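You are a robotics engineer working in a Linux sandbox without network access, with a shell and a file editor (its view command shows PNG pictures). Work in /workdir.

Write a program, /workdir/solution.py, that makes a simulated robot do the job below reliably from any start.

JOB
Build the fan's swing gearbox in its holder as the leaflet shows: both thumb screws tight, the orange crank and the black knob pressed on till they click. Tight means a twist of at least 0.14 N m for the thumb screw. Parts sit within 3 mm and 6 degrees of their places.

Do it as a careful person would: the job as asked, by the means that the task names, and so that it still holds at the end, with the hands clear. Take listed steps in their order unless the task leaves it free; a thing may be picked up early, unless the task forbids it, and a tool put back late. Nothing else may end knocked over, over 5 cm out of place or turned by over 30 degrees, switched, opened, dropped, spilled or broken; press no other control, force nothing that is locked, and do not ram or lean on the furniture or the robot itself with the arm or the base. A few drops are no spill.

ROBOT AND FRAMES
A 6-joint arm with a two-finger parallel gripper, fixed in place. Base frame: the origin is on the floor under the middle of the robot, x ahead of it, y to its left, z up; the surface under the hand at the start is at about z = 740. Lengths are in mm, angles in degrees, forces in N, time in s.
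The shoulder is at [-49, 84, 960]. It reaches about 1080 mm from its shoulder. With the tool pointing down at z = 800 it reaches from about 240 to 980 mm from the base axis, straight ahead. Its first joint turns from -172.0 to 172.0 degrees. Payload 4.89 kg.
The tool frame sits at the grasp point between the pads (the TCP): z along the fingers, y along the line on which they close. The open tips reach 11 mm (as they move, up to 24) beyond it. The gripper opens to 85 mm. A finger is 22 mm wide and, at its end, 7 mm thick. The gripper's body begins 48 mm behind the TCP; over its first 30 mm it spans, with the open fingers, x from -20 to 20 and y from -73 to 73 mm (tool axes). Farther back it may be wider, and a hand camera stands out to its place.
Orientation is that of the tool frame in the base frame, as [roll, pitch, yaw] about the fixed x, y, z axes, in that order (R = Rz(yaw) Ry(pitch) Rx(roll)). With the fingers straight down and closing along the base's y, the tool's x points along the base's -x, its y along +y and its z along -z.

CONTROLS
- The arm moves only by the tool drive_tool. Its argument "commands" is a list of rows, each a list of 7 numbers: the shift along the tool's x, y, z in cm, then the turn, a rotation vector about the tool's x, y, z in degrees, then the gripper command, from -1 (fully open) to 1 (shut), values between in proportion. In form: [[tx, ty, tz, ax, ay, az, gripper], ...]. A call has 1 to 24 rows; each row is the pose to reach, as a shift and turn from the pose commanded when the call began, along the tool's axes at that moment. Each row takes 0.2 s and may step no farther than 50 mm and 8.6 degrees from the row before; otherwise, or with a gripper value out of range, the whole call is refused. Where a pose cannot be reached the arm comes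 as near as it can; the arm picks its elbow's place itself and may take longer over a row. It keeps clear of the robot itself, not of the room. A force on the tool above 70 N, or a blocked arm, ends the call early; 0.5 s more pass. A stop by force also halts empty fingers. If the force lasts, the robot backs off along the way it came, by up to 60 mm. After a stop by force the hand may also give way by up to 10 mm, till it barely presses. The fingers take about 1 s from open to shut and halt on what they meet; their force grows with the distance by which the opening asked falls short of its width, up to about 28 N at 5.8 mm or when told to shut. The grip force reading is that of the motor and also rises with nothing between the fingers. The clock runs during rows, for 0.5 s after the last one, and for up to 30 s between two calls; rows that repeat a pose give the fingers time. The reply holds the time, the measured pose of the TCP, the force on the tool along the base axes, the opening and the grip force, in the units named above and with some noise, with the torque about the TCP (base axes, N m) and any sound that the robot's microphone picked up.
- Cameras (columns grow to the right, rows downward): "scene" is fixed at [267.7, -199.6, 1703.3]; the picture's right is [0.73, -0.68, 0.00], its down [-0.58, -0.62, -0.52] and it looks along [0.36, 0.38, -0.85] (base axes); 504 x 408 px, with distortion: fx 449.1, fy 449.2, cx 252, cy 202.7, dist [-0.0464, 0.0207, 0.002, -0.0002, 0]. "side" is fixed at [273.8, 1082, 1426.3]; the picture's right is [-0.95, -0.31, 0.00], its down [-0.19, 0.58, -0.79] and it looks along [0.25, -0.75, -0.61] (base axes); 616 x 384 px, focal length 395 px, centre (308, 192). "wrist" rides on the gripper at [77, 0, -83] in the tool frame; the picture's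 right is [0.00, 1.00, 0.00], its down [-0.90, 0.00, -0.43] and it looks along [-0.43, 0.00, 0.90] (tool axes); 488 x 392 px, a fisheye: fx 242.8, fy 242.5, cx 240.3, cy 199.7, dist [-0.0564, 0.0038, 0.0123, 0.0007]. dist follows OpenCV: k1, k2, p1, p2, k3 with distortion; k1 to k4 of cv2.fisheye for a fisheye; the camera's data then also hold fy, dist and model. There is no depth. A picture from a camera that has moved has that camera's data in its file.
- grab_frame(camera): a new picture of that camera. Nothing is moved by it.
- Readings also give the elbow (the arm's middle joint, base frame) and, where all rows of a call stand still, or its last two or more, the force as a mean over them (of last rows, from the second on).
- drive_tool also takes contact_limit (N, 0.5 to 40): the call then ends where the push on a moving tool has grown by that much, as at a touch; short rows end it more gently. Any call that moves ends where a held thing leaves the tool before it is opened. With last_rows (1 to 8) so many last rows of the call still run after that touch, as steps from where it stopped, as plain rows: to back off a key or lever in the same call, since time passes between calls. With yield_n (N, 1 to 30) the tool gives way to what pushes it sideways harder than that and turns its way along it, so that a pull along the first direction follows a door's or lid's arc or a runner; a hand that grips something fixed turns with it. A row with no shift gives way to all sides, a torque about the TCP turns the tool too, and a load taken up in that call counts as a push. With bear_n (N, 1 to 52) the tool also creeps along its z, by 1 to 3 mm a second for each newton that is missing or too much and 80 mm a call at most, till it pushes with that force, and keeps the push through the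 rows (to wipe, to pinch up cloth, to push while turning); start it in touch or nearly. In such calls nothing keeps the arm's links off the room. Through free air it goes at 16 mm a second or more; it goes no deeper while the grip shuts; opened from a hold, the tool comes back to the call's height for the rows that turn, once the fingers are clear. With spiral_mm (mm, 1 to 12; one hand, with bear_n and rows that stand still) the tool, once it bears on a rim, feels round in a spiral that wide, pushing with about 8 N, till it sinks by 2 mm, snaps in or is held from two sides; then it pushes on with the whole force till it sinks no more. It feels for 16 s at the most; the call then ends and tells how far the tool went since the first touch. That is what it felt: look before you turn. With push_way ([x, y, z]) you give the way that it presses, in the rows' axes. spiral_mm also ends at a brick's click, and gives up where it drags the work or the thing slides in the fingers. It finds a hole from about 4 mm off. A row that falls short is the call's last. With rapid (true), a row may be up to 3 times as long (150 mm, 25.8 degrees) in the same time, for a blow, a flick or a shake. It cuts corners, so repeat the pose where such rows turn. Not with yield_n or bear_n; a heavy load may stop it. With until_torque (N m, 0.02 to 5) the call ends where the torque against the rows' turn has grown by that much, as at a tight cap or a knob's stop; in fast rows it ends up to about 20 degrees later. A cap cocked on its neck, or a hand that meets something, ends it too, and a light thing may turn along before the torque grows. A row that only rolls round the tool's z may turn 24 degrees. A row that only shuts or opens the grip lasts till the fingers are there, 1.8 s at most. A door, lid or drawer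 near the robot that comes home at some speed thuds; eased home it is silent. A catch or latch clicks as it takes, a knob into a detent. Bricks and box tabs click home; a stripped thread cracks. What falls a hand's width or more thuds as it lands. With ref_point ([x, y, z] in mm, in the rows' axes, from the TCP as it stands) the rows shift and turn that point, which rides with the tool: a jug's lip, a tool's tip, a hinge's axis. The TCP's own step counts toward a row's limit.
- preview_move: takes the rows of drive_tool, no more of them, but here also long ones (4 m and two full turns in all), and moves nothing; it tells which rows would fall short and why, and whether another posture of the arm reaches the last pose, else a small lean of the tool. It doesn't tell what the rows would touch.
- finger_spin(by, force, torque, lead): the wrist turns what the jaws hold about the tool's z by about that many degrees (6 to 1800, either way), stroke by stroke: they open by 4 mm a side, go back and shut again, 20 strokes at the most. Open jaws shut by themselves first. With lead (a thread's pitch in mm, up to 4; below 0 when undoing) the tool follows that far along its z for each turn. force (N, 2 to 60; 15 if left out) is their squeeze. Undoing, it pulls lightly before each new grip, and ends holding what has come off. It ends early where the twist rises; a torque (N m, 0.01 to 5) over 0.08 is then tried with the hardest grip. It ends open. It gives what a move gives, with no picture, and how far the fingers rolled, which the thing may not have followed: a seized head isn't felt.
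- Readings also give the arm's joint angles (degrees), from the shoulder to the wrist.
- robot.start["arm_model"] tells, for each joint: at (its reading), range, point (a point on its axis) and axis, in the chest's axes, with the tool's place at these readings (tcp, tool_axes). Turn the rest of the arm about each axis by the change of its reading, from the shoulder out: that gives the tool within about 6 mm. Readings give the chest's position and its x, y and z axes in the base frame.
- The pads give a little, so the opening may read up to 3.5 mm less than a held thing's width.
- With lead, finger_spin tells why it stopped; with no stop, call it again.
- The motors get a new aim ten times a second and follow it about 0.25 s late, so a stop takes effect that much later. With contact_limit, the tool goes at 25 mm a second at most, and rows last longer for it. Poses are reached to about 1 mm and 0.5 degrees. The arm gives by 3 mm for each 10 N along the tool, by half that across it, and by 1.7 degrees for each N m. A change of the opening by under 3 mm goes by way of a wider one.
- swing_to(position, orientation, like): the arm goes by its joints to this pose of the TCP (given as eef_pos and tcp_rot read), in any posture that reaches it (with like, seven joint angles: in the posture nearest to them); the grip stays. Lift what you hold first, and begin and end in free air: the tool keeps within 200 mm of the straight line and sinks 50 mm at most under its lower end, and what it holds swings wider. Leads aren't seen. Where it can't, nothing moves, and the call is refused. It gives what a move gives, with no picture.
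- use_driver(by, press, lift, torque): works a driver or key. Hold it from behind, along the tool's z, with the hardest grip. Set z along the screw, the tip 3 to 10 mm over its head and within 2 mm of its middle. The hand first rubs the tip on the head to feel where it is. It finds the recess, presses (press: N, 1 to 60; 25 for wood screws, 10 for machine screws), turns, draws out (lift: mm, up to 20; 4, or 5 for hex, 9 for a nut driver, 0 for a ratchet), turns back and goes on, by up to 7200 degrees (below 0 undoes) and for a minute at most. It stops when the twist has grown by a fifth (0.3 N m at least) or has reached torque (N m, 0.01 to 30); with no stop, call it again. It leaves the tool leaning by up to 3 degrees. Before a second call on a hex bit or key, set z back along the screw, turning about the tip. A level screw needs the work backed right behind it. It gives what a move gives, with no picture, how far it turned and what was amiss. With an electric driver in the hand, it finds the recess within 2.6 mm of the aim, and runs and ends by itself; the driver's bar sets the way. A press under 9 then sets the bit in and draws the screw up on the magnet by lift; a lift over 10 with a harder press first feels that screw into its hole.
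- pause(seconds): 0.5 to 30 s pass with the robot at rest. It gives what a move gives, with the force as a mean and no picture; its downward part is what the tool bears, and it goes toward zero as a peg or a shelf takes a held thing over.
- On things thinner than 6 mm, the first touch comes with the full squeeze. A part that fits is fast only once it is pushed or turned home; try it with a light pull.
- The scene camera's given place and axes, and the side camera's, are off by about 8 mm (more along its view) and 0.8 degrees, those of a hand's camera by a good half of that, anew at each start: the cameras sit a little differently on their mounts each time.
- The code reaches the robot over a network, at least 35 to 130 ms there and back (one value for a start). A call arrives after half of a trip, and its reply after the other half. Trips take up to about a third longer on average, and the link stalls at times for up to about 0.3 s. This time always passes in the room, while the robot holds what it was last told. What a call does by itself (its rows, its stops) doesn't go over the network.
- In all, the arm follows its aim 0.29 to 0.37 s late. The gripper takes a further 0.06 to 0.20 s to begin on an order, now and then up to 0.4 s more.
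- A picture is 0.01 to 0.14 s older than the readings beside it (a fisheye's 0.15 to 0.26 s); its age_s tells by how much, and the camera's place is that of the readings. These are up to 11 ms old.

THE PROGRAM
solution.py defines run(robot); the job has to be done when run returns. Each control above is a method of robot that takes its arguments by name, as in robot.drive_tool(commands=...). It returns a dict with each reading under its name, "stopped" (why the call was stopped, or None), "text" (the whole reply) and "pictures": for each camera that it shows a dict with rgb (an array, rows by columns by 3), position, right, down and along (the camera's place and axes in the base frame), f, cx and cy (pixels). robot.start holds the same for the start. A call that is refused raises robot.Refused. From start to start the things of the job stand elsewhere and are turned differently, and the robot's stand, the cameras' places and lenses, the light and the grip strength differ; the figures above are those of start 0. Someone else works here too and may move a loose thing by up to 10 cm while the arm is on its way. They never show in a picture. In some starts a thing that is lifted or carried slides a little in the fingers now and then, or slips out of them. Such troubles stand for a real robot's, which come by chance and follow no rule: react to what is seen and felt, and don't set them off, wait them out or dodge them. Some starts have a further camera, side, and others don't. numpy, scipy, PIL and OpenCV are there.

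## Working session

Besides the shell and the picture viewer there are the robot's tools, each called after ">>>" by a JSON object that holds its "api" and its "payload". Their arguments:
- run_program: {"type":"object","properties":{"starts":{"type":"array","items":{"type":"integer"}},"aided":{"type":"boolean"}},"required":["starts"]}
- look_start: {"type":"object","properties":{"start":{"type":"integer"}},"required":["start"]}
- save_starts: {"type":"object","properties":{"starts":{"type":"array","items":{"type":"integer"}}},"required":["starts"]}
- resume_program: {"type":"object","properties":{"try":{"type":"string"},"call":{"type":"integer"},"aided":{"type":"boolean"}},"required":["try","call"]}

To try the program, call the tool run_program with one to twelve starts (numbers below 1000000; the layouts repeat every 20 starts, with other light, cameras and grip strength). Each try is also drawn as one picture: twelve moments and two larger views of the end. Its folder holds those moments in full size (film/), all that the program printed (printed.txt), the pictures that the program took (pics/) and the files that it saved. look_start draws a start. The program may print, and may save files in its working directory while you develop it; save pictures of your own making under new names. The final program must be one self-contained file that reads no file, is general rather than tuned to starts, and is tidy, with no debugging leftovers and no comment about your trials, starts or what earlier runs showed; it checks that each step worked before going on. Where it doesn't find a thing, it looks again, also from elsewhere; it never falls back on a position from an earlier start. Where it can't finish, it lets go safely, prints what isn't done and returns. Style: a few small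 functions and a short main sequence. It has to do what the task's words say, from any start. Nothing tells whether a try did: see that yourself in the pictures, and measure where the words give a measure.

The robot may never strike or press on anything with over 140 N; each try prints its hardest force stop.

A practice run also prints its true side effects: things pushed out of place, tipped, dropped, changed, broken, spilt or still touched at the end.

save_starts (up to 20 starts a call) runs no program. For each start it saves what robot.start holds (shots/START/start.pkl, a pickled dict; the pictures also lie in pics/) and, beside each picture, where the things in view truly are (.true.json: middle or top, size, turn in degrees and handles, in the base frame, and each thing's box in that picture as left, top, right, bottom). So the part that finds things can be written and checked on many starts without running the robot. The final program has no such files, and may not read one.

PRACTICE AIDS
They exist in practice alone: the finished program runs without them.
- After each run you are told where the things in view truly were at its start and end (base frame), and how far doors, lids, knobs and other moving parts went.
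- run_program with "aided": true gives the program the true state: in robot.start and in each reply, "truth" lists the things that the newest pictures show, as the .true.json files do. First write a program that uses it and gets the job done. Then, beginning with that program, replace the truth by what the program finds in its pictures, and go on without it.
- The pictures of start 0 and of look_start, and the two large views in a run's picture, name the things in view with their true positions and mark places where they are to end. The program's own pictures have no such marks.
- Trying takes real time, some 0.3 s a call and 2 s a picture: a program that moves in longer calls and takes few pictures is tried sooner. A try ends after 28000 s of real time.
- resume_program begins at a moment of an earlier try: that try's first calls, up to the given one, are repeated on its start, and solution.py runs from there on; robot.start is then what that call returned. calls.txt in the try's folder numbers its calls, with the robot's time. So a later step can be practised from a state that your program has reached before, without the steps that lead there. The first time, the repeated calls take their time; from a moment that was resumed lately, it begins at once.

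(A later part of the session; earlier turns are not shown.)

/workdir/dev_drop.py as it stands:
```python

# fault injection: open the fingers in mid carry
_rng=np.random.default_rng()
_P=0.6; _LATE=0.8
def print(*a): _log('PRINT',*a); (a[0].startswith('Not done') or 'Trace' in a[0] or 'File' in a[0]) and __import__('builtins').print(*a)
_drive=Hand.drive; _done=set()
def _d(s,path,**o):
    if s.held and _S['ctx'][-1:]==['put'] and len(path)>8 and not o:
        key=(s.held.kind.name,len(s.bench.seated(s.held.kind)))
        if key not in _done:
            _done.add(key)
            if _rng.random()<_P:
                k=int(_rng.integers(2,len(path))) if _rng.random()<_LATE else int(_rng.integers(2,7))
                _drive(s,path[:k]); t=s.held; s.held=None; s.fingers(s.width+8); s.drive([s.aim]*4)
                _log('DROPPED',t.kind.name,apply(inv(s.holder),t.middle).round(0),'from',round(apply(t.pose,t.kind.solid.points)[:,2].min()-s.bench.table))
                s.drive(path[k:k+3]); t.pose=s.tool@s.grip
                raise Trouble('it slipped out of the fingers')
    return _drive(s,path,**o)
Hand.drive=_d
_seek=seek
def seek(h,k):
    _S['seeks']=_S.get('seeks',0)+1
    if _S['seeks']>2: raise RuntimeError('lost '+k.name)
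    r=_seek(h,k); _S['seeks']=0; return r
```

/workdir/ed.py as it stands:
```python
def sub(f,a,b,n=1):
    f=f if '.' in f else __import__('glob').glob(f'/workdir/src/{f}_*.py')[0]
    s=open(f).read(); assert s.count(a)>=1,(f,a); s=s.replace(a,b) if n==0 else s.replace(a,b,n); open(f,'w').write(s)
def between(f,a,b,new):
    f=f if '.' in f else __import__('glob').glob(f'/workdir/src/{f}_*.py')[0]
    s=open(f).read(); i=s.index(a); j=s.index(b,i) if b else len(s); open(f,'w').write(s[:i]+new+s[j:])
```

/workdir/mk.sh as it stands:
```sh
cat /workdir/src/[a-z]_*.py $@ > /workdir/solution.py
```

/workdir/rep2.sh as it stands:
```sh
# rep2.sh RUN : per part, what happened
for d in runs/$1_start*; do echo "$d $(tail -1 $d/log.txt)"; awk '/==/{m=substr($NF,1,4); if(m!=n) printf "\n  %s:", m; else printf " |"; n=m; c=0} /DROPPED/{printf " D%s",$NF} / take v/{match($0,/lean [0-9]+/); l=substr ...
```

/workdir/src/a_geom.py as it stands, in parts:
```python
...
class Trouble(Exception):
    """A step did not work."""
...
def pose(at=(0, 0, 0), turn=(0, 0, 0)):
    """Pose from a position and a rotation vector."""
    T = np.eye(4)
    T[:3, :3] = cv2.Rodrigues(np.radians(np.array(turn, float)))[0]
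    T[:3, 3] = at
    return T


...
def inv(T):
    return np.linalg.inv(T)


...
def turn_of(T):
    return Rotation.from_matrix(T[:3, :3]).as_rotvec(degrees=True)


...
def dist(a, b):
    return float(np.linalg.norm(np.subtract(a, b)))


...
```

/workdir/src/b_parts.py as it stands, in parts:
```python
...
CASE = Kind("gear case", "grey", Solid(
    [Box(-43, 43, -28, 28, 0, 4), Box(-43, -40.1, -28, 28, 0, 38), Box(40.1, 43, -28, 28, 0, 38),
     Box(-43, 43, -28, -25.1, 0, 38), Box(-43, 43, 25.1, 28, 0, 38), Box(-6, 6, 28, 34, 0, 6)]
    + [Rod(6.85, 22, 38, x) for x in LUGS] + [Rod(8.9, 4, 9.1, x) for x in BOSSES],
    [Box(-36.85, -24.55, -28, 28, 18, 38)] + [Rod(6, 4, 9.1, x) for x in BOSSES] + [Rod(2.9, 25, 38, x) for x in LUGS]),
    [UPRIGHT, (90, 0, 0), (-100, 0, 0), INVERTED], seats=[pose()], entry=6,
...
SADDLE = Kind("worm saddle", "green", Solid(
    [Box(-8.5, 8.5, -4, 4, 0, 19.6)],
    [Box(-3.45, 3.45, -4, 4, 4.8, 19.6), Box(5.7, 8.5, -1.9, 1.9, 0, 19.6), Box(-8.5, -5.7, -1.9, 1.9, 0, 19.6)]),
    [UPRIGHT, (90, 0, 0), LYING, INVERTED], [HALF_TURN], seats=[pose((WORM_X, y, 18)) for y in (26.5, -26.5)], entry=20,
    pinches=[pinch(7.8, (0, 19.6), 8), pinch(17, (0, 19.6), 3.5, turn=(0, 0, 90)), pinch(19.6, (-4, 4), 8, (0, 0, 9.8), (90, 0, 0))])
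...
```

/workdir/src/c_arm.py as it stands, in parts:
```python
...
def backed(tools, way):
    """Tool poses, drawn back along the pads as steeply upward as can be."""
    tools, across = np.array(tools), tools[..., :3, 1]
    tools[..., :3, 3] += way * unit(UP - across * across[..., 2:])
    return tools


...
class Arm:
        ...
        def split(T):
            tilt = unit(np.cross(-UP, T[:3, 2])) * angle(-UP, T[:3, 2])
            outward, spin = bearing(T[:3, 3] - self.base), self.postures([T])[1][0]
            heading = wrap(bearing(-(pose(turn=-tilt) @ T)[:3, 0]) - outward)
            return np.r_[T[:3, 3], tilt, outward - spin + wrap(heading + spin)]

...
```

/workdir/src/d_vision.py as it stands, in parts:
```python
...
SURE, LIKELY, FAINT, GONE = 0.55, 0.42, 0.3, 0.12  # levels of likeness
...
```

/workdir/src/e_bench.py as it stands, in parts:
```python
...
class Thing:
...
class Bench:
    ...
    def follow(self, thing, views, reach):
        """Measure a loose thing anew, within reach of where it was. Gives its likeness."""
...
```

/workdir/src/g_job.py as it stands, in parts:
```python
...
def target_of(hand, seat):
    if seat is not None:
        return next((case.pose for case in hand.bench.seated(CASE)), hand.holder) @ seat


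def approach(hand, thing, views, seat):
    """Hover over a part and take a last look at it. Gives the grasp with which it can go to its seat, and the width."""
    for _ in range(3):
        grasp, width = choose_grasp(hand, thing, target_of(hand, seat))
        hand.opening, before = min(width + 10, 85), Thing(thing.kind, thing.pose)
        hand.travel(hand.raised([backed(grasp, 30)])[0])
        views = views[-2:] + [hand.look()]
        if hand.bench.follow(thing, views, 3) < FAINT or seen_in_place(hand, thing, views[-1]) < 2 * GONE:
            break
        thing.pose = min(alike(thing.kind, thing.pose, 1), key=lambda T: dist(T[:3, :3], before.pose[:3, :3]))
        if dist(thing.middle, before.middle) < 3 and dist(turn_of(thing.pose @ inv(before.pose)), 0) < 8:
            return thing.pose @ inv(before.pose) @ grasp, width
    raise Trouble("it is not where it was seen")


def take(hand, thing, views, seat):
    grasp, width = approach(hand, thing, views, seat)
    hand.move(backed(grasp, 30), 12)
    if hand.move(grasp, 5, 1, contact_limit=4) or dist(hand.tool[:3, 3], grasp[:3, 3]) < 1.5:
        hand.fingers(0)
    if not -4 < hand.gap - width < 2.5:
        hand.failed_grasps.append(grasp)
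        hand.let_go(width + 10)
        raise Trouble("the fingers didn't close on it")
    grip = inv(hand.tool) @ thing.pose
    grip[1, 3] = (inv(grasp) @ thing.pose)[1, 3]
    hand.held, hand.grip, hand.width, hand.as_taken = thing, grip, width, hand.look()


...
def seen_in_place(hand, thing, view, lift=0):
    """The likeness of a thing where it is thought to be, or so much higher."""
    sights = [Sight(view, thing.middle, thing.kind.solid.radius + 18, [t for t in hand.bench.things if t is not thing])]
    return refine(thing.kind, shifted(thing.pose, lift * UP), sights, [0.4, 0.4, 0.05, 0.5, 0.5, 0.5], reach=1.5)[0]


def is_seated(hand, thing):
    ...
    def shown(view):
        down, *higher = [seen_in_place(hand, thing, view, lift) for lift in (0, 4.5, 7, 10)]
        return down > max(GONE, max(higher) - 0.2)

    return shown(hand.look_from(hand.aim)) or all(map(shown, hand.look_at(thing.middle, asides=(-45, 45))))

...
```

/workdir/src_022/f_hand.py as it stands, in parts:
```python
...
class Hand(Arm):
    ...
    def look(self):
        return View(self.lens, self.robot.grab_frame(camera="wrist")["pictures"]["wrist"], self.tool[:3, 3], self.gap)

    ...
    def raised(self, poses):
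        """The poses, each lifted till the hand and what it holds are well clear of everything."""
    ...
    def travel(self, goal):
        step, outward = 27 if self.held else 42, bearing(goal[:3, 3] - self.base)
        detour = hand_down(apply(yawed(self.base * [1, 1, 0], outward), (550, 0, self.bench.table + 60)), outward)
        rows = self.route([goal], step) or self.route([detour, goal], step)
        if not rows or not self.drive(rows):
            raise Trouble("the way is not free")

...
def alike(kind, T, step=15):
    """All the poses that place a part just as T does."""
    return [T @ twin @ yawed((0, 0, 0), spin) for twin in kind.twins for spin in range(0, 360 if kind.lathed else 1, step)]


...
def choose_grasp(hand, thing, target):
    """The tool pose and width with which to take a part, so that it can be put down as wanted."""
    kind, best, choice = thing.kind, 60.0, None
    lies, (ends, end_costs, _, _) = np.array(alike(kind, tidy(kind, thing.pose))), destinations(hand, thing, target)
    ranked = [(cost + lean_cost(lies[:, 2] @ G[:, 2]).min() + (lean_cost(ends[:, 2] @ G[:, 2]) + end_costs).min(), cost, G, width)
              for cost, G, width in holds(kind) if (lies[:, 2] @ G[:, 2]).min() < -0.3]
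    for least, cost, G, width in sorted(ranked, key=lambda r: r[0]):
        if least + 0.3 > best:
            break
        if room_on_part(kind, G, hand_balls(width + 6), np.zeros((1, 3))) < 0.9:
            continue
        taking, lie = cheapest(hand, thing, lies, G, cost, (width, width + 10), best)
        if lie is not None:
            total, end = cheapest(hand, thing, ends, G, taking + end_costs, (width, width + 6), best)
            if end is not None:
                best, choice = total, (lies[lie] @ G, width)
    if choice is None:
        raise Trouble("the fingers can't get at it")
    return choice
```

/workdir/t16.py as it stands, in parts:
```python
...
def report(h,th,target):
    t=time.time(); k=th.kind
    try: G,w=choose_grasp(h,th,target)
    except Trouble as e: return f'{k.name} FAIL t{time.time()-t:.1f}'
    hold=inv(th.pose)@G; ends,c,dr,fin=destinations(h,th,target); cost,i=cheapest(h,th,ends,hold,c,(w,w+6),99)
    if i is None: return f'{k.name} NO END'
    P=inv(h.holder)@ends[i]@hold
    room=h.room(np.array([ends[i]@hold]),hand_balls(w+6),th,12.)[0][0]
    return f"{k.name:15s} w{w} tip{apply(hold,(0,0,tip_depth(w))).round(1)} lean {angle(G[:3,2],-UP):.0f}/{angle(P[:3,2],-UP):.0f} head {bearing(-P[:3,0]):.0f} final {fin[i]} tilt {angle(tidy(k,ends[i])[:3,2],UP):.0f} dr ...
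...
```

```bash
cd /workdir && cat > /tmp/e.py <<'EOF'
from ed import *
sub('f','''    """The tool pose and width with which to take a part, so that it can be put down as wanted."""''','''    """How to take a part so that it can be put down as wanted: its pose, the tool's pose in that frame, and the width."""''')
sub('f','(lies[lie] @ G, width)','(lies[lie], G, width)')
between('g','def approach','def take','''def approach(hand, thing, views, seat):
    """Hover over a part and take a last look at it. Gives the grasp with which it can go to its seat, and the width."""
    for _ in range(3):
        thing.pose, hold, width = choose_grasp(hand, thing, target_of(hand, seat))
        hand.opening, before = min(width + 10, 85), Thing(thing.kind, thing.pose)
        hand.travel(hand.raised([backed(thing.pose @ hold, 30)])[0])
        views = views[-2:] + [hand.look()]
        if hand.bench.follow(thing, views, 3) < FAINT or seen_in_place(hand, thing, views[-1]) < 2 * GONE:
            break
        thing.pose = min(alike(thing.kind, thing.pose, 1), key=lambda T: dist(T[:3, :3], before.pose[:3, :3]))
        if dist(thing.middle, before.middle) < 3 and dist(turn_of(thing.pose @ inv(before.pose)), 0) < 8:
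            return thing.pose @ hold, width
    raise Trouble("it is not where it was seen")


''')
EOF
PYTHONPATH=. python /tmp/e.py; python - <<'EOF'
import glob,re,numpy as np,collections
S=collections.defaultdict(list)
for f in sorted(glob.glob('runs/0*/log.txt')):
    if int(f[5:8])<19: continue
    cur=[];k=None
    for l in open(f):
        if '==' in l: k=l.split('== ')[1].strip(); cur=[]
        if 'lower v' in l: cur=[]
        m=re.search(r'seen_in_place v\d+ ([-0-9.]+) lift',l)
        if m: cur.append(float(m[1]))
        if 'is_seated' in l and cur:
            S[k].append((cur[0],cur[0]-max(cur[1:4]),f[5:17])); cur=[]
for k,v in S.items(): print(k,len(v),[x[0] for x in sorted(v)[:4]],'med',np.median([x[0] for x in v]).round(2),'margin',np.round(sorted(x[1] for x in v)[:3],2),np.median([x[1] for x in v]).round(2))
EOF
```

```text
gear case 32 [0.3, 0.63, 0.68, 0.68] med 0.72 margin [-0.02  0.06  0.09] 0.13
brass bush 62 [0.48, 0.49, 0.51, 0.52] med 0.62 margin [-0.02  0.02  0.03] 0.14
worm saddle 61 [0.24, 0.26, 0.27, 0.28] med 0.35 margin [0.05 0.05 0.05] 0.08
clutch spindle 30 [0.07, 0.23, 0.24, 0.24] med 0.32 margin [-0.16 -0.09 -0.05] -0.01
large gear 28 [0.27, 0.29, 0.29, 0.29] med 0.45 margin [-0.11 -0.05 -0.04] 0.04
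gear sleeve 28 [0.16, 0.2, 0.2, 0.2] med 0.23 margin [-0.01  0.02  0.02] 0.1
worm wheel 28 [0.48, 0.49, 0.52, 0.54] med 0.59 margin [-0.09 -0.06 -0.04] 0.01
worm shaft 28 [0.32, 0.34, 0.35, 0.36] med 0.4 margin [-0.02  0.    0.  ] 0.09
clutch collar 27 [0.55, 0.55, 0.57, 0.58] med 0.6 margin [0.   0.01 0.02] 0.05
gearbox cover 27 [0.6, 0.68, 0.7, 0.7] med 0.76 margin [0.04 0.12 0.13] 0.27
thumb screw 103 [0.18, 0.56, 0.57, 0.59] med 0.71 margin [0.   0.01 0.02] 0.19
pull knob 25 [0.44, 0.45, 0.46, 0.46] med 0.52 margin [-0.02  0.11  0.11] 0.2
swing crank 24 [0.53, 0.55, 0.55, 0.56] med 0.61 margin [0.13 0.14 0.15] 0.19
```

```bash
cd /workdir && cat > /tmp/e.py <<'EOF'
from ed import *
sub('g','''        return down > max(GONE, max(higher) - 0.2)

''','''        return down > max(least, max(higher) - 0.2)

    least = GONE if thing.kind.colour == CASE.colour or thing.kind is SADDLE else FAINT  # these hardly stand out from the case
''')
EOF
PYTHONPATH=. python /tmp/e.py; sed -i 's/try: G,w=choose_grasp(h,th,target)/try: th.pose,G,w=choose_grasp(h,th,target); G=th.pose@G/' t16.py; sed -i 's/_P=0.6; _LATE=0.8/_P=0.4; _LATE=0.6/' dev_drop.py; sh mk.sh dev_log.py dev_drop.py; python -c "import solution"
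```

```text
(no output)
```

>>> {"api": "run_program", "payload": {"starts": [63,82,65,67,68,69,70,71], "aided": true}}

```text
start 63: the program ran to its end; ended at 1365 s after 619 calls; force stops 0; side effects: none; picture: runs/024_start63/film.png
truly, at the start (base frame, mm): gear case middle [195.0, 564.0, 759.0], turned -111.0 degrees; brass bush middle [253.0, 633.0, 746.0], turned -112.0 degrees; brass bush middle [174.0, 791.0, 746.0], turned 99.0 degrees; worm saddle middle [113.0, 815.0, 750.0], turned 25.0 degrees; worm saddle middle [88.0, 772.0, 750.0], turned -114.0 degrees; large gear middle [323.0, 707.0, 777.0], turned 56.0 degrees; clutch spindle middle [580.0, 551.0, 780.0], turned -45.0 degrees; worm wheel middle [450.0, 734.0, 743.0], turned -19.0 degrees; clutch collar middle [284.0, 716.0, 743.0], turned -144.0 degrees; gear sleeve middle [389.0, 516.0, 747.0], turned -23.0 degrees; worm shaft middle [155.0, 920.0, 756.0], turned -45.0 degrees; gearbox cover middle [385.0, 781.0, 746.0], turned -134.0 degrees; thumb screw middle [473.0, 549.0, 755.0], turned -171.0 degrees; thumb screw middle [527.0, 671.0, 755.0], turned 168.0 degrees; pull knob middle [450.0, 462.0, 751.0], turned 87.0 degrees; swing crank middle [383.0, 445.0, 749.0], turned 97.0 degrees
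truly, at the end (base frame, mm): gear case middle [363.0, 645.0, 769.0], turned -45.0 degrees; brass bush middle [373.0, 632.0, 760.0], turned -112.0 degrees; brass bush middle [354.0, 650.0, 760.0], turned 104.0 degrees; worm saddle middle [358.0, 683.0, 778.0], turned 136.0 degrees; worm saddle middle [320.0, 645.0, 778.0], turned -45.0 degrees; large gear middle [373.0, 632.0, 783.0], turned 58.0 degrees; clutch spindle middle [354.0, 650.0, 787.0], turned -27.0 degrees; worm wheel middle [354.0, 649.0, 776.0], turned 33.0 degrees; clutch collar middle [353.0, 649.0, 783.0], turned -141.0 degrees; gear sleeve middle [372.0, 632.0, 779.0], turned -111.0 degrees; worm shaft middle [339.0, 664.0, 776.0], turned -44.0 degrees; gearbox cover middle [361.0, 643.0, 794.0], turned -44.0 degrees; thumb screw middle [397.0, 607.0, 794.0], turned 157.0 degrees; thumb screw middle [324.0, 679.0, 794.0], turned 127.0 degrees; pull knob middle [353.0, 650.0, 819.0], turned -87.0 degrees; swing crank middle [373.0, 631.0, 809.0], turned -44.0 degrees

start 82: the program ran to its end; ended at 1471 s after 667 calls; force stops 0; side effects: none; picture: runs/024_start82/film.png
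truly, at the start (base frame, mm): gear case middle [-19.0, 670.0, 759.0], turned -10.0 degrees; brass bush middle [190.0, 779.0, 746.0], turned -74.0 degrees; brass bush middle [151.0, 648.0, 746.0], turned -29.0 degrees; worm saddle middle [229.0, 451.0, 750.0], turned 111.0 degrees; worm saddle middle [197.0, 474.0, 750.0], turned 94.0 degrees; large gear middle [336.0, 465.0, 767.0], turned -138.0 degrees; clutch spindle middle [545.0, 516.0, 780.0], turned -45.0 degrees; worm wheel middle [443.0, 435.0, 743.0], turned -160.0 degrees; clutch collar middle [507.0, 630.0, 743.0], turned 173.0 degrees; gear sleeve middle [686.0, 430.0, 747.0], turned 122.0 degrees; worm shaft middle [120.0, 884.0, 756.0], turned -45.0 degrees; gearbox cover middle [212.0, 809.0, 755.0], turned 154.0 degrees; thumb screw middle [345.0, 384.0, 755.0], turned 171.0 degrees; thumb screw middle [441.0, 511.0, 755.0], turned -53.0 degrees; pull knob middle [560.0, 412.0, 751.0], turned -20.0 degrees; swing crank middle [443.0, 359.0, 749.0], turned 120.0 degrees
truly, at the end (base frame, mm): gear case middle [328.0, 610.0, 769.0], turned -45.0 degrees; brass bush middle [337.0, 597.0, 760.0], turned -90.0 degrees; brass bush middle [319.0, 615.0, 760.0], turned -32.0 degrees; worm saddle middle [285.0, 611.0, 778.0], turned -45.0 degrees; worm saddle middle [323.0, 648.0, 778.0], turned 135.0 degrees; large gear middle [337.0, 597.0, 783.0], turned -136.0 degrees; clutch spindle middle [319.0, 616.0, 787.0], turned -37.0 degrees; worm wheel middle [319.0, 615.0, 776.0], turned 173.0 degrees; clutch collar middle [319.0, 615.0, 783.0], turned -139.0 degrees; worm shaft middle [303.0, 629.0, 776.0], turned -45.0 degrees; gearbox cover middle [325.0, 608.0, 794.0], turned -45.0 degrees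; thumb screw middle [362.0, 572.0, 794.0], turned 127.0 degrees; thumb screw middle [290.0, 644.0, 794.0], turned 151.0 degrees; pull knob middle [319.0, 616.0, 819.0], turned -14.0 degrees; swing crank middle [337.0, 597.0, 809.0], turned -45.0 degrees; leaflet middle [470.0, 884.0, 873.0], turned -44.0 degrees

start 65: the program ran to its end; ended at 1299 s after 585 calls; force stops 0; side effects: none; picture: runs/024_start65/film.png
truly, at the start (base frame, mm): gear case middle [171.0, 556.0, 759.0], turned 42.0 degrees; brass bush middle [499.0, 547.0, 746.0], turned -82.0 degrees; brass bush middle [431.0, 573.0, 746.0], turned -32.0 degrees; worm saddle middle [249.0, 608.0, 750.0], turned 4.0 degrees; worm saddle middle [95.0, 863.0, 750.0], turned 96.0 degrees; large gear middle [204.0, 664.0, 767.0], turned -122.0 degrees; clutch spindle middle [580.0, 551.0, 780.0], turned -45.0 degrees; worm wheel middle [446.0, 532.0, 743.0], turned 52.0 degrees; clutch collar middle [722.0, 496.0, 743.0], turned -97.0 degrees; gear sleeve middle [512.0, 364.0, 747.0], turned -91.0 degrees; worm shaft middle [155.0, 920.0, 756.0], turned -45.0 degrees; gearbox cover middle [1.0, 599.0, 746.0], turned -40.0 degrees; thumb screw middle [671.0, 538.0, 755.0], turned 59.0 degrees; thumb screw middle [333.0, 391.0, 755.0], turned 87.0 degrees; pull knob middle [390.0, 800.0, 751.0], turned 108.0 degrees; swing crank middle [436.0, 753.0, 749.0], turned -146.0 degrees
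truly, at the end (base frame, mm): gear case middle [363.0, 646.0, 769.0], turned -45.0 degrees; worm saddle middle [320.0, 647.0, 778.0], turned 135.0 degrees; worm saddle middle [358.0, 684.0, 778.0], turned 135.0 degrees; large gear middle [372.0, 632.0, 783.0], turned -42.0 degrees; clutch spindle middle [354.0, 651.0, 787.0], turned -45.0 degrees; worm wheel middle [354.0, 651.0, 776.0], turned 84.0 degrees; worm shaft middle [339.0, 665.0, 776.0], turned -45.0 degrees; gearbox cover middle [361.0, 644.0, 794.0], turned -46.0 degrees; thumb screw middle [397.0, 608.0, 794.0], turned -114.0 degrees; thumb screw middle [325.0, 680.0, 794.0], turned -149.0 degrees; pull knob middle [354.0, 651.0, 819.0], turned 109.0 degrees; swing crank middle [372.0, 632.0, 809.0], turned -45.0 degrees; leaflet middle [593.0, 856.0, 873.0], turned -42.0 degrees

start 67: the program ran to its end; ended at 1249 s after 551 calls; force stops 0; side effects: none; picture: runs/024_start67/film.png
truly, at the start (base frame, mm): gear case middle [504.0, 543.0, 759.0], turned 160.0 degrees; brass bush middle [567.0, 147.0, 746.0], turned 36.0 degrees; brass bush middle [411.0, 249.0, 746.0], turned -86.0 degrees; worm saddle middle [586.0, 421.0, 750.0], turned 108.0 degrees; worm saddle middle [658.0, 744.0, 750.0], turned 16.0 degrees; large gear middle [556.0, -48.0, 767.0], turned -116.0 degrees; clutch spindle middle [700.0, 80.0, 780.0], turned -90.0 degrees; worm wheel middle [725.0, 395.0, 743.0], turned -95.0 degrees; clutch collar middle [623.0, 438.0, 743.0], turned 22.0 degrees; gear sleeve middle [408.0, 156.0, 747.0], turned 7.0 degrees; worm shaft middle [660.0, 641.0, 756.0], turned -90.0 degrees; gearbox cover middle [724.0, 274.0, 746.0], turned -2.0 degrees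; thumb screw middle [516.0, 205.0, 755.0], turned 3.0 degrees; thumb screw middle [484.0, 156.0, 755.0], turned 134.0 degrees; pull knob middle [524.0, 408.0, 751.0], turned 130.0 degrees; swing crank middle [608.0, 82.0, 749.0], turned 31.0 degrees
truly, at the end (base frame, mm): gear case middle [613.0, 300.0, 769.0], turned -90.0 degrees; brass bush middle [610.0, 284.0, 760.0], turned -12.0 degrees; brass bush middle [610.0, 310.0, 760.0], turned -90.0 degrees; worm saddle middle [636.0, 331.0, 778.0], turned 90.0 degrees; large gear middle [610.0, 284.0, 783.0], turned -129.0 degrees; clutch spindle middle [610.0, 310.0, 787.0], turned -94.0 degrees; worm wheel middle [610.0, 310.0, 776.0], turned -95.0 degrees; clutch collar middle [610.0, 310.0, 783.0], turned 52.0 degrees; gear sleeve middle [610.0, 284.0, 779.0], turned 66.0 degrees; worm shaft middle [609.0, 331.0, 776.0], turned -90.0 degrees; gearbox cover middle [610.0, 300.0, 794.0], turned -90.0 degrees; thumb screw middle [610.0, 351.0, 794.0], turned -40.0 degrees; thumb screw middle [610.0, 249.0, 794.0], turned 87.0 degrees; pull knob middle [610.0, 310.0, 819.0], turned 132.0 degrees; swing crank middle [610.0, 284.0, 809.0], turned -90.0 degrees; leaflet middle [915.0, 252.0, 873.0], turned -95.0 degrees

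start 68: the program ran to its end; ended at 1712 s after 755 calls; force stops 0; side effects: none; picture: runs/024_start68/film.png
truly, at the start (base frame, mm): gear case middle [143.0, 591.0, 759.0], turned 9.0 degrees; brass bush middle [184.0, 687.0, 746.0], turned 116.0 degrees; brass bush middle [492.0, 513.0, 746.0], turned -166.0 degrees; worm saddle middle [128.0, 727.0, 750.0], turned -57.0 degrees; worm saddle middle [356.0, 865.0, 750.0], turned 106.0 degrees; large gear middle [506.0, 343.0, 767.0], turned -87.0 degrees; clutch spindle middle [580.0, 481.0, 780.0], turned -45.0 degrees; worm wheel middle [277.0, 295.0, 743.0], turned 32.0 degrees; clutch collar middle [242.0, 642.0, 743.0], turned 54.0 degrees; gear sleeve middle [298.0, 511.0, 747.0], turned -67.0 degrees; worm shaft middle [155.0, 849.0, 756.0], turned -45.0 degrees; gearbox cover middle [407.0, 662.0, 752.0], turned 93.0 degrees; thumb screw middle [570.0, 531.0, 760.0], turned 120.0 degrees; thumb screw middle [504.0, 442.0, 755.0], turned 22.0 degrees; pull knob middle [446.0, 750.0, 751.0], turned -50.0 degrees; swing crank middle [423.0, 406.0, 749.0], turned 110.0 degrees
truly, at the end (base frame, mm): gear case middle [363.0, 575.0, 769.0], turned -45.0 degrees; worm saddle middle [358.0, 613.0, 778.0], turned -45.0 degrees; worm saddle middle [321.0, 575.0, 778.0], turned 136.0 degrees; large gear middle [373.0, 561.0, 783.0], turned -89.0 degrees; worm wheel middle [354.0, 580.0, 776.0], turned -7.0 degrees; worm shaft middle [339.0, 594.0, 776.0], turned 135.0 degrees; gearbox cover middle [361.0, 573.0, 794.0], turned -45.0 degrees; thumb screw middle [325.0, 609.0, 794.0], turned 89.0 degrees; thumb screw middle [397.0, 537.0, 794.0], turned -10.0 degrees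; pull knob middle [354.0, 580.0, 819.0], turned -51.0 degrees; swing crank middle [373.0, 561.0, 809.0], turned -45.0 degrees; leaflet middle [596.0, 821.0, 873.0], turned -41.0 degrees

start 69: the program ran to its end; ended at 1544 s after 674 calls; force stops 0; side effects: none; picture: runs/024_start69/film.png
truly, at the start (base frame, mm): gear case middle [607.0, 737.0, 759.0], turned 162.0 degrees; brass bush middle [625.0, 294.0, 746.0], turned 24.0 degrees; worm saddle middle [571.0, 515.0, 750.0], turned 169.0 degrees; worm saddle middle [896.0, 662.0, 750.0], turned -144.0 degrees; large gear middle [662.0, 71.0, 767.0], turned 31.0 degrees; clutch spindle middle [800.0, 130.0, 780.0], turned -90.0 degrees; worm wheel middle [821.0, 301.0, 743.0], turned -166.0 degrees; clutch collar middle [732.0, 188.0, 743.0], turned -117.0 degrees; gear sleeve middle [863.0, 119.0, 747.0], turned 100.0 degrees; worm shaft middle [760.0, 691.0, 756.0], turned -90.0 degrees; gearbox cover middle [534.0, 327.0, 746.0], turned -107.0 degrees; thumb screw middle [676.0, 202.0, 755.0], turned -132.0 degrees; thumb screw middle [879.0, 154.0, 755.0], turned 8.0 degrees; pull knob middle [607.0, 59.0, 751.0], turned 174.0 degrees; swing crank middle [500.0, 111.0, 749.0], turned 18.0 degrees
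truly, at the end (base frame, mm): gear case middle [713.0, 350.0, 769.0], turned -90.0 degrees; worm saddle middle [736.0, 380.0, 778.0], turned -90.0 degrees; worm saddle middle [683.0, 381.0, 778.0], turned -90.0 degrees; large gear middle [710.0, 334.0, 783.0], turned 22.0 degrees; clutch spindle middle [710.0, 360.0, 787.0], turned -91.0 degrees; worm wheel middle [710.0, 360.0, 776.0], turned -116.0 degrees; worm shaft middle [709.0, 380.0, 776.0], turned -90.0 degrees; gearbox cover middle [710.0, 350.0, 794.0], turned -90.0 degrees; thumb screw middle [710.0, 401.0, 794.0], turned -162.0 degrees; thumb screw middle [710.0, 299.0, 794.0], turned -25.0 degrees; pull knob middle [710.0, 360.0, 819.0], turned 177.0 degrees; swing crank middle [710.0, 334.0, 809.0], turned -91.0 degrees; leaflet middle [1035.0, 416.0, 873.0], turned -85.0 degrees

start 70: the program ran to its end; ended at 1467 s after 646 calls; force stops 0; side effects: none; picture: runs/024_start70/film.png
truly, at the start (base frame, mm): gear case middle [131.0, 715.0, 759.0], turned -156.0 degrees; brass bush middle [456.0, 542.0, 746.0], turned 160.0 degrees; brass bush middle [40.0, 902.0, 746.0], turned -119.0 degrees; worm saddle middle [134.0, 873.0, 750.0], turned -95.0 degrees; worm saddle middle [23.0, 862.0, 750.0], turned -156.0 degrees; large gear middle [314.0, 483.0, 767.0], turned 137.0 degrees; clutch spindle middle [545.0, 587.0, 780.0], turned -45.0 degrees; worm wheel middle [179.0, 609.0, 743.0], turned 119.0 degrees; clutch collar middle [560.0, 666.0, 743.0], turned 123.0 degrees; gear sleeve middle [448.0, 491.0, 747.0], turned -122.0 degrees; worm shaft middle [120.0, 955.0, 756.0], turned -45.0 degrees; gearbox cover middle [388.0, 758.0, 752.0], turned 43.0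 degrees; thumb screw middle [688.0, 548.0, 755.0], turned 98.0 degrees; thumb screw middle [430.0, 459.0, 755.0], turned -53.0 degrees; pull knob middle [436.0, 701.0, 751.0], turned 56.0 degrees; swing crank middle [223.0, 477.0, 749.0], turned -31.0 degrees
truly, at the end (base frame, mm): gear case middle [328.0, 681.0, 769.0], turned -45.0 degrees; worm saddle middle [286.0, 682.0, 778.0], turned -46.0 degrees; worm saddle middle [323.0, 719.0, 778.0], turned -45.0 degrees; large gear middle [338.0, 667.0, 783.0], turned 130.0 degrees; clutch spindle middle [319.0, 686.0, 787.0], turned -42.0 degrees; worm wheel middle [319.0, 686.0, 776.0], turned 155.0 degrees; worm shaft middle [304.0, 700.0, 776.0], turned 135.0 degrees; gearbox cover middle [326.0, 679.0, 794.0], turned -45.0 degrees; thumb screw middle [362.0, 643.0, 794.0], turned 61.0 degrees; thumb screw middle [290.0, 715.0, 794.0], turned 72.0 degrees; pull knob middle [319.0, 686.0, 819.0], turned 59.0 degrees; swing crank middle [338.0, 667.0, 809.0], turned -44.0 degrees; leaflet middle [536.0, 899.0, 873.0], turned -46.0 degrees

start 71: the program ran to its end; ended at 1315 s after 588 calls; force stops 0; side effects: none; picture: runs/024_start71/film.png
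truly, at the start (base frame, mm): gear case middle [891.0, 611.0, 759.0], turned 144.0 degrees; brass bush middle [682.0, 348.0, 746.0], turned -139.0 degrees; brass bush middle [581.0, 504.0, 746.0], turned 22.0 degrees; worm saddle middle [638.0, 85.0, 750.0], turned -83.0 degrees; worm saddle middle [499.0, 306.0, 750.0], turned 169.0 degrees; large gear middle [706.0, 254.0, 777.0], turned -29.0 degrees; clutch spindle middle [800.0, -20.0, 780.0], turned -90.0 degrees; worm wheel middle [706.0, -170.0, 743.0], turned -150.0 degrees; clutch collar middle [798.0, 115.0, 743.0], turned 140.0 degrees; gear sleeve middle [798.0, 294.0, 747.0], turned 112.0 degrees; worm shaft middle [760.0, 541.0, 756.0], turned -90.0 degrees; gearbox cover middle [673.0, 654.0, 746.0], turned 166.0 degrees; thumb screw middle [893.0, -78.0, 755.0], turned -17.0 degrees; thumb screw middle [608.0, 15.0, 755.0], turned -45.0 degrees; pull knob middle [621.0, 234.0, 751.0], turned 155.0 degrees; swing crank middle [504.0, 58.0, 749.0], turned -81.0 degrees
truly, at the end (base frame, mm): gear case middle [713.0, 200.0, 769.0], turned -90.0 degrees; brass bush middle [711.0, 210.0, 760.0], turned 19.0 degrees; worm saddle middle [683.0, 230.0, 778.0], turned 90.0 degrees; worm saddle middle [736.0, 230.0, 778.0], turned -90.0 degrees; large gear middle [711.0, 183.0, 783.0], turned -12.0 degrees; clutch spindle middle [711.0, 210.0, 787.0], turned -92.0 degrees; worm wheel middle [710.0, 210.0, 776.0], turned -169.0 degrees; clutch collar middle [710.0, 210.0, 783.0], turned -34.0 degrees; gear sleeve middle [711.0, 183.0, 779.0], turned 117.0 degrees; worm shaft middle [710.0, 231.0, 776.0], turned 90.0 degrees; gearbox cover middle [711.0, 200.0, 794.0], turned -90.0 degrees; thumb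 screw middle [710.0, 251.0, 794.0], turned 94.0 degrees; thumb screw middle [710.0, 149.0, 794.0], turned -80.0 degrees; pull knob middle [711.0, 210.0, 819.0], turned 154.0 degrees; swing crank middle [711.0, 183.0, 809.0], turned -90.0 degrees; leaflet middle [1011.0, 234.0, 873.0], turned -89.0 degrees
```

```bash
cd /workdir; sh rep2.sh 024 | sed -E "s/<take the fingers can't get at it>/NOGRASP/g; s/<locate it is not to be found>/NOTFOUND/g; s/<take the fingers didn't close on it>/MISS/g; s/<take it is not where it was seen>/GONE/g; s/ T0\/[01]@0//g; s/ ok\(t[1-4]\)/+/g; s/  [a-z]{4}:\++( \|\++)?//g"
```

```text
runs/024_start63 [619 1364s] cpu 331.334640771
  case: D24 |+ | D40 |+  spin: D35 |+  slee: D93 | T90/90@60+  shaf: T90/15@15+  cove: D36 | T5/5@5+ | D24 |+++  knob: D24 | T180/180@30 | sd T90/90@45+
runs/024_start65 [585 1299s] cpu 244.640562495
  gear: D59 | MISS | MISS | T113/112@8 | sd T33/33@33+  whee: MISS |+  shaf: T90/15@15+  scre: T0/2@0 D54 | T180/180@60 | sd T180/90@60 | sd T90/90@45+ | T90/90@45+++
runs/024_start67 [551 1249s] cpu 250.032408854
 | T0/0@15+  gear: D24 |+  whee: MISS |+  shaf: T90/15@0 D82 | T90/15@0+  cove: D35 | T5/5@5+ | D36 |+++
runs/024_start68 [755 1712s] cpu 408.638352395
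  sadd: D37 |+ | | T91/90@46 ok(t9)  gear: D36 | <locate it can't be made out> | T33/33@33+  slee: MISS | D88 |+  shaf: T90/15@0 D69 | T87/135@3+  cove: T6/6@6+  scre: D25 | SLID+ |+++  knob: D42 |+  cran: D37 |+
runs/024_start69 [674 1544s] cpu 372.461602461
  case: T0/0@15 |+  bush: D24 |+ | D40 |+ | T0/0@45+  gear: D36 | T33/32@18+  slee: D89 |+  whee: D37 |+  shaf: T90/15@30+  cove: D23 |+  scre: T180/180@60 | sd+ | T90/90@45 D58 | T180/180@60 | sd T90/90@45+++  cran: D36 |+
runs/024_start70 [646 1467s] cpu 357.843339801
  case: D36 |+  sadd: D24 |+ | D36 |+  slee: D36 |+  whee: D37 |+  shaf: T90/15@15 D37 | T90/116@15+  coll: D96 | T0/180@0+  cove: T6/6@6+  scre: D24 |+ | T180/180@60 | sd T90/90@45+++  cran: D36 |+
runs/024_start71 [588 1315s] cpu 269.538787688
  case: | sd T0/0@30+  slee: D25 |+  shaf: T90/15@0 D81 | T90/165@0+  coll: D96 | T90/90@60+ | D35 | T180/180@60 | sd T90/90@45+++  cran: D36 |+
runs/024_start82 [667 1471s] cpu 315.685784245
  case: D35 |+ | D37 |+  sadd: D36 |+ | T180/180@45 | sd T90/90@45 D37 | T89/90@44+  slee: |+  shaf: T90/15@0+  cove: T13/13@13+  scre: D35 |+ | T180/180@60 | sd T90/90@45 | T180/180@60 | sd T90/90@45 | T90/90@45+++
```

```bash
cd /workdir && ls && cat mk.sh && wc -l src/*.py
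```

```text
base0.py
c0.npy
c1.npy
c2.npy
cal
cal.pkl
cal0.py
dev_arm.py
dev_collect.py
dev_drop.py
dev_head.py
dev_log.py
dev_m3.py
dev_m4.py
dev_mech.py
dev_mech2.py
dev_survey.py
dims.py
dims2.py
e1.py
ed.py
ld.py
lib.py
mk.sh
mkres.py
mont.py
moved.py
persp.py
pics
rep.sh
rep2.sh
runs
seg.sh
shots
show.py
show2.py
solution.py
src
src_019
src_022
src_old
start0
t1.py
t10.py
t11.py
t12.py
t13.py
t14.py
t15.py
t16.py
t17.py
t18.py
t19.py
t2.py
t20.py
t21.py
t22.py
t23.py
t24.py
t25.py
t26.py
t27.py
t28.py
t29.py
t3.py
t30.py
t31.py
t4.py
t5.py
t6.py
t7.py
t8.py
t9.py
tab.py
v
cat /workdir/src/[a-z]_*.py $@ > /workdir/solution.py
  181 src/a_geom.py
   98 src/b_parts.py
  141 src/c_arm.py
  252 src/d_vision.py
  173 src/e_bench.py
  193 src/f_hand.py
  359 src/g_job.py
 1397 total
```

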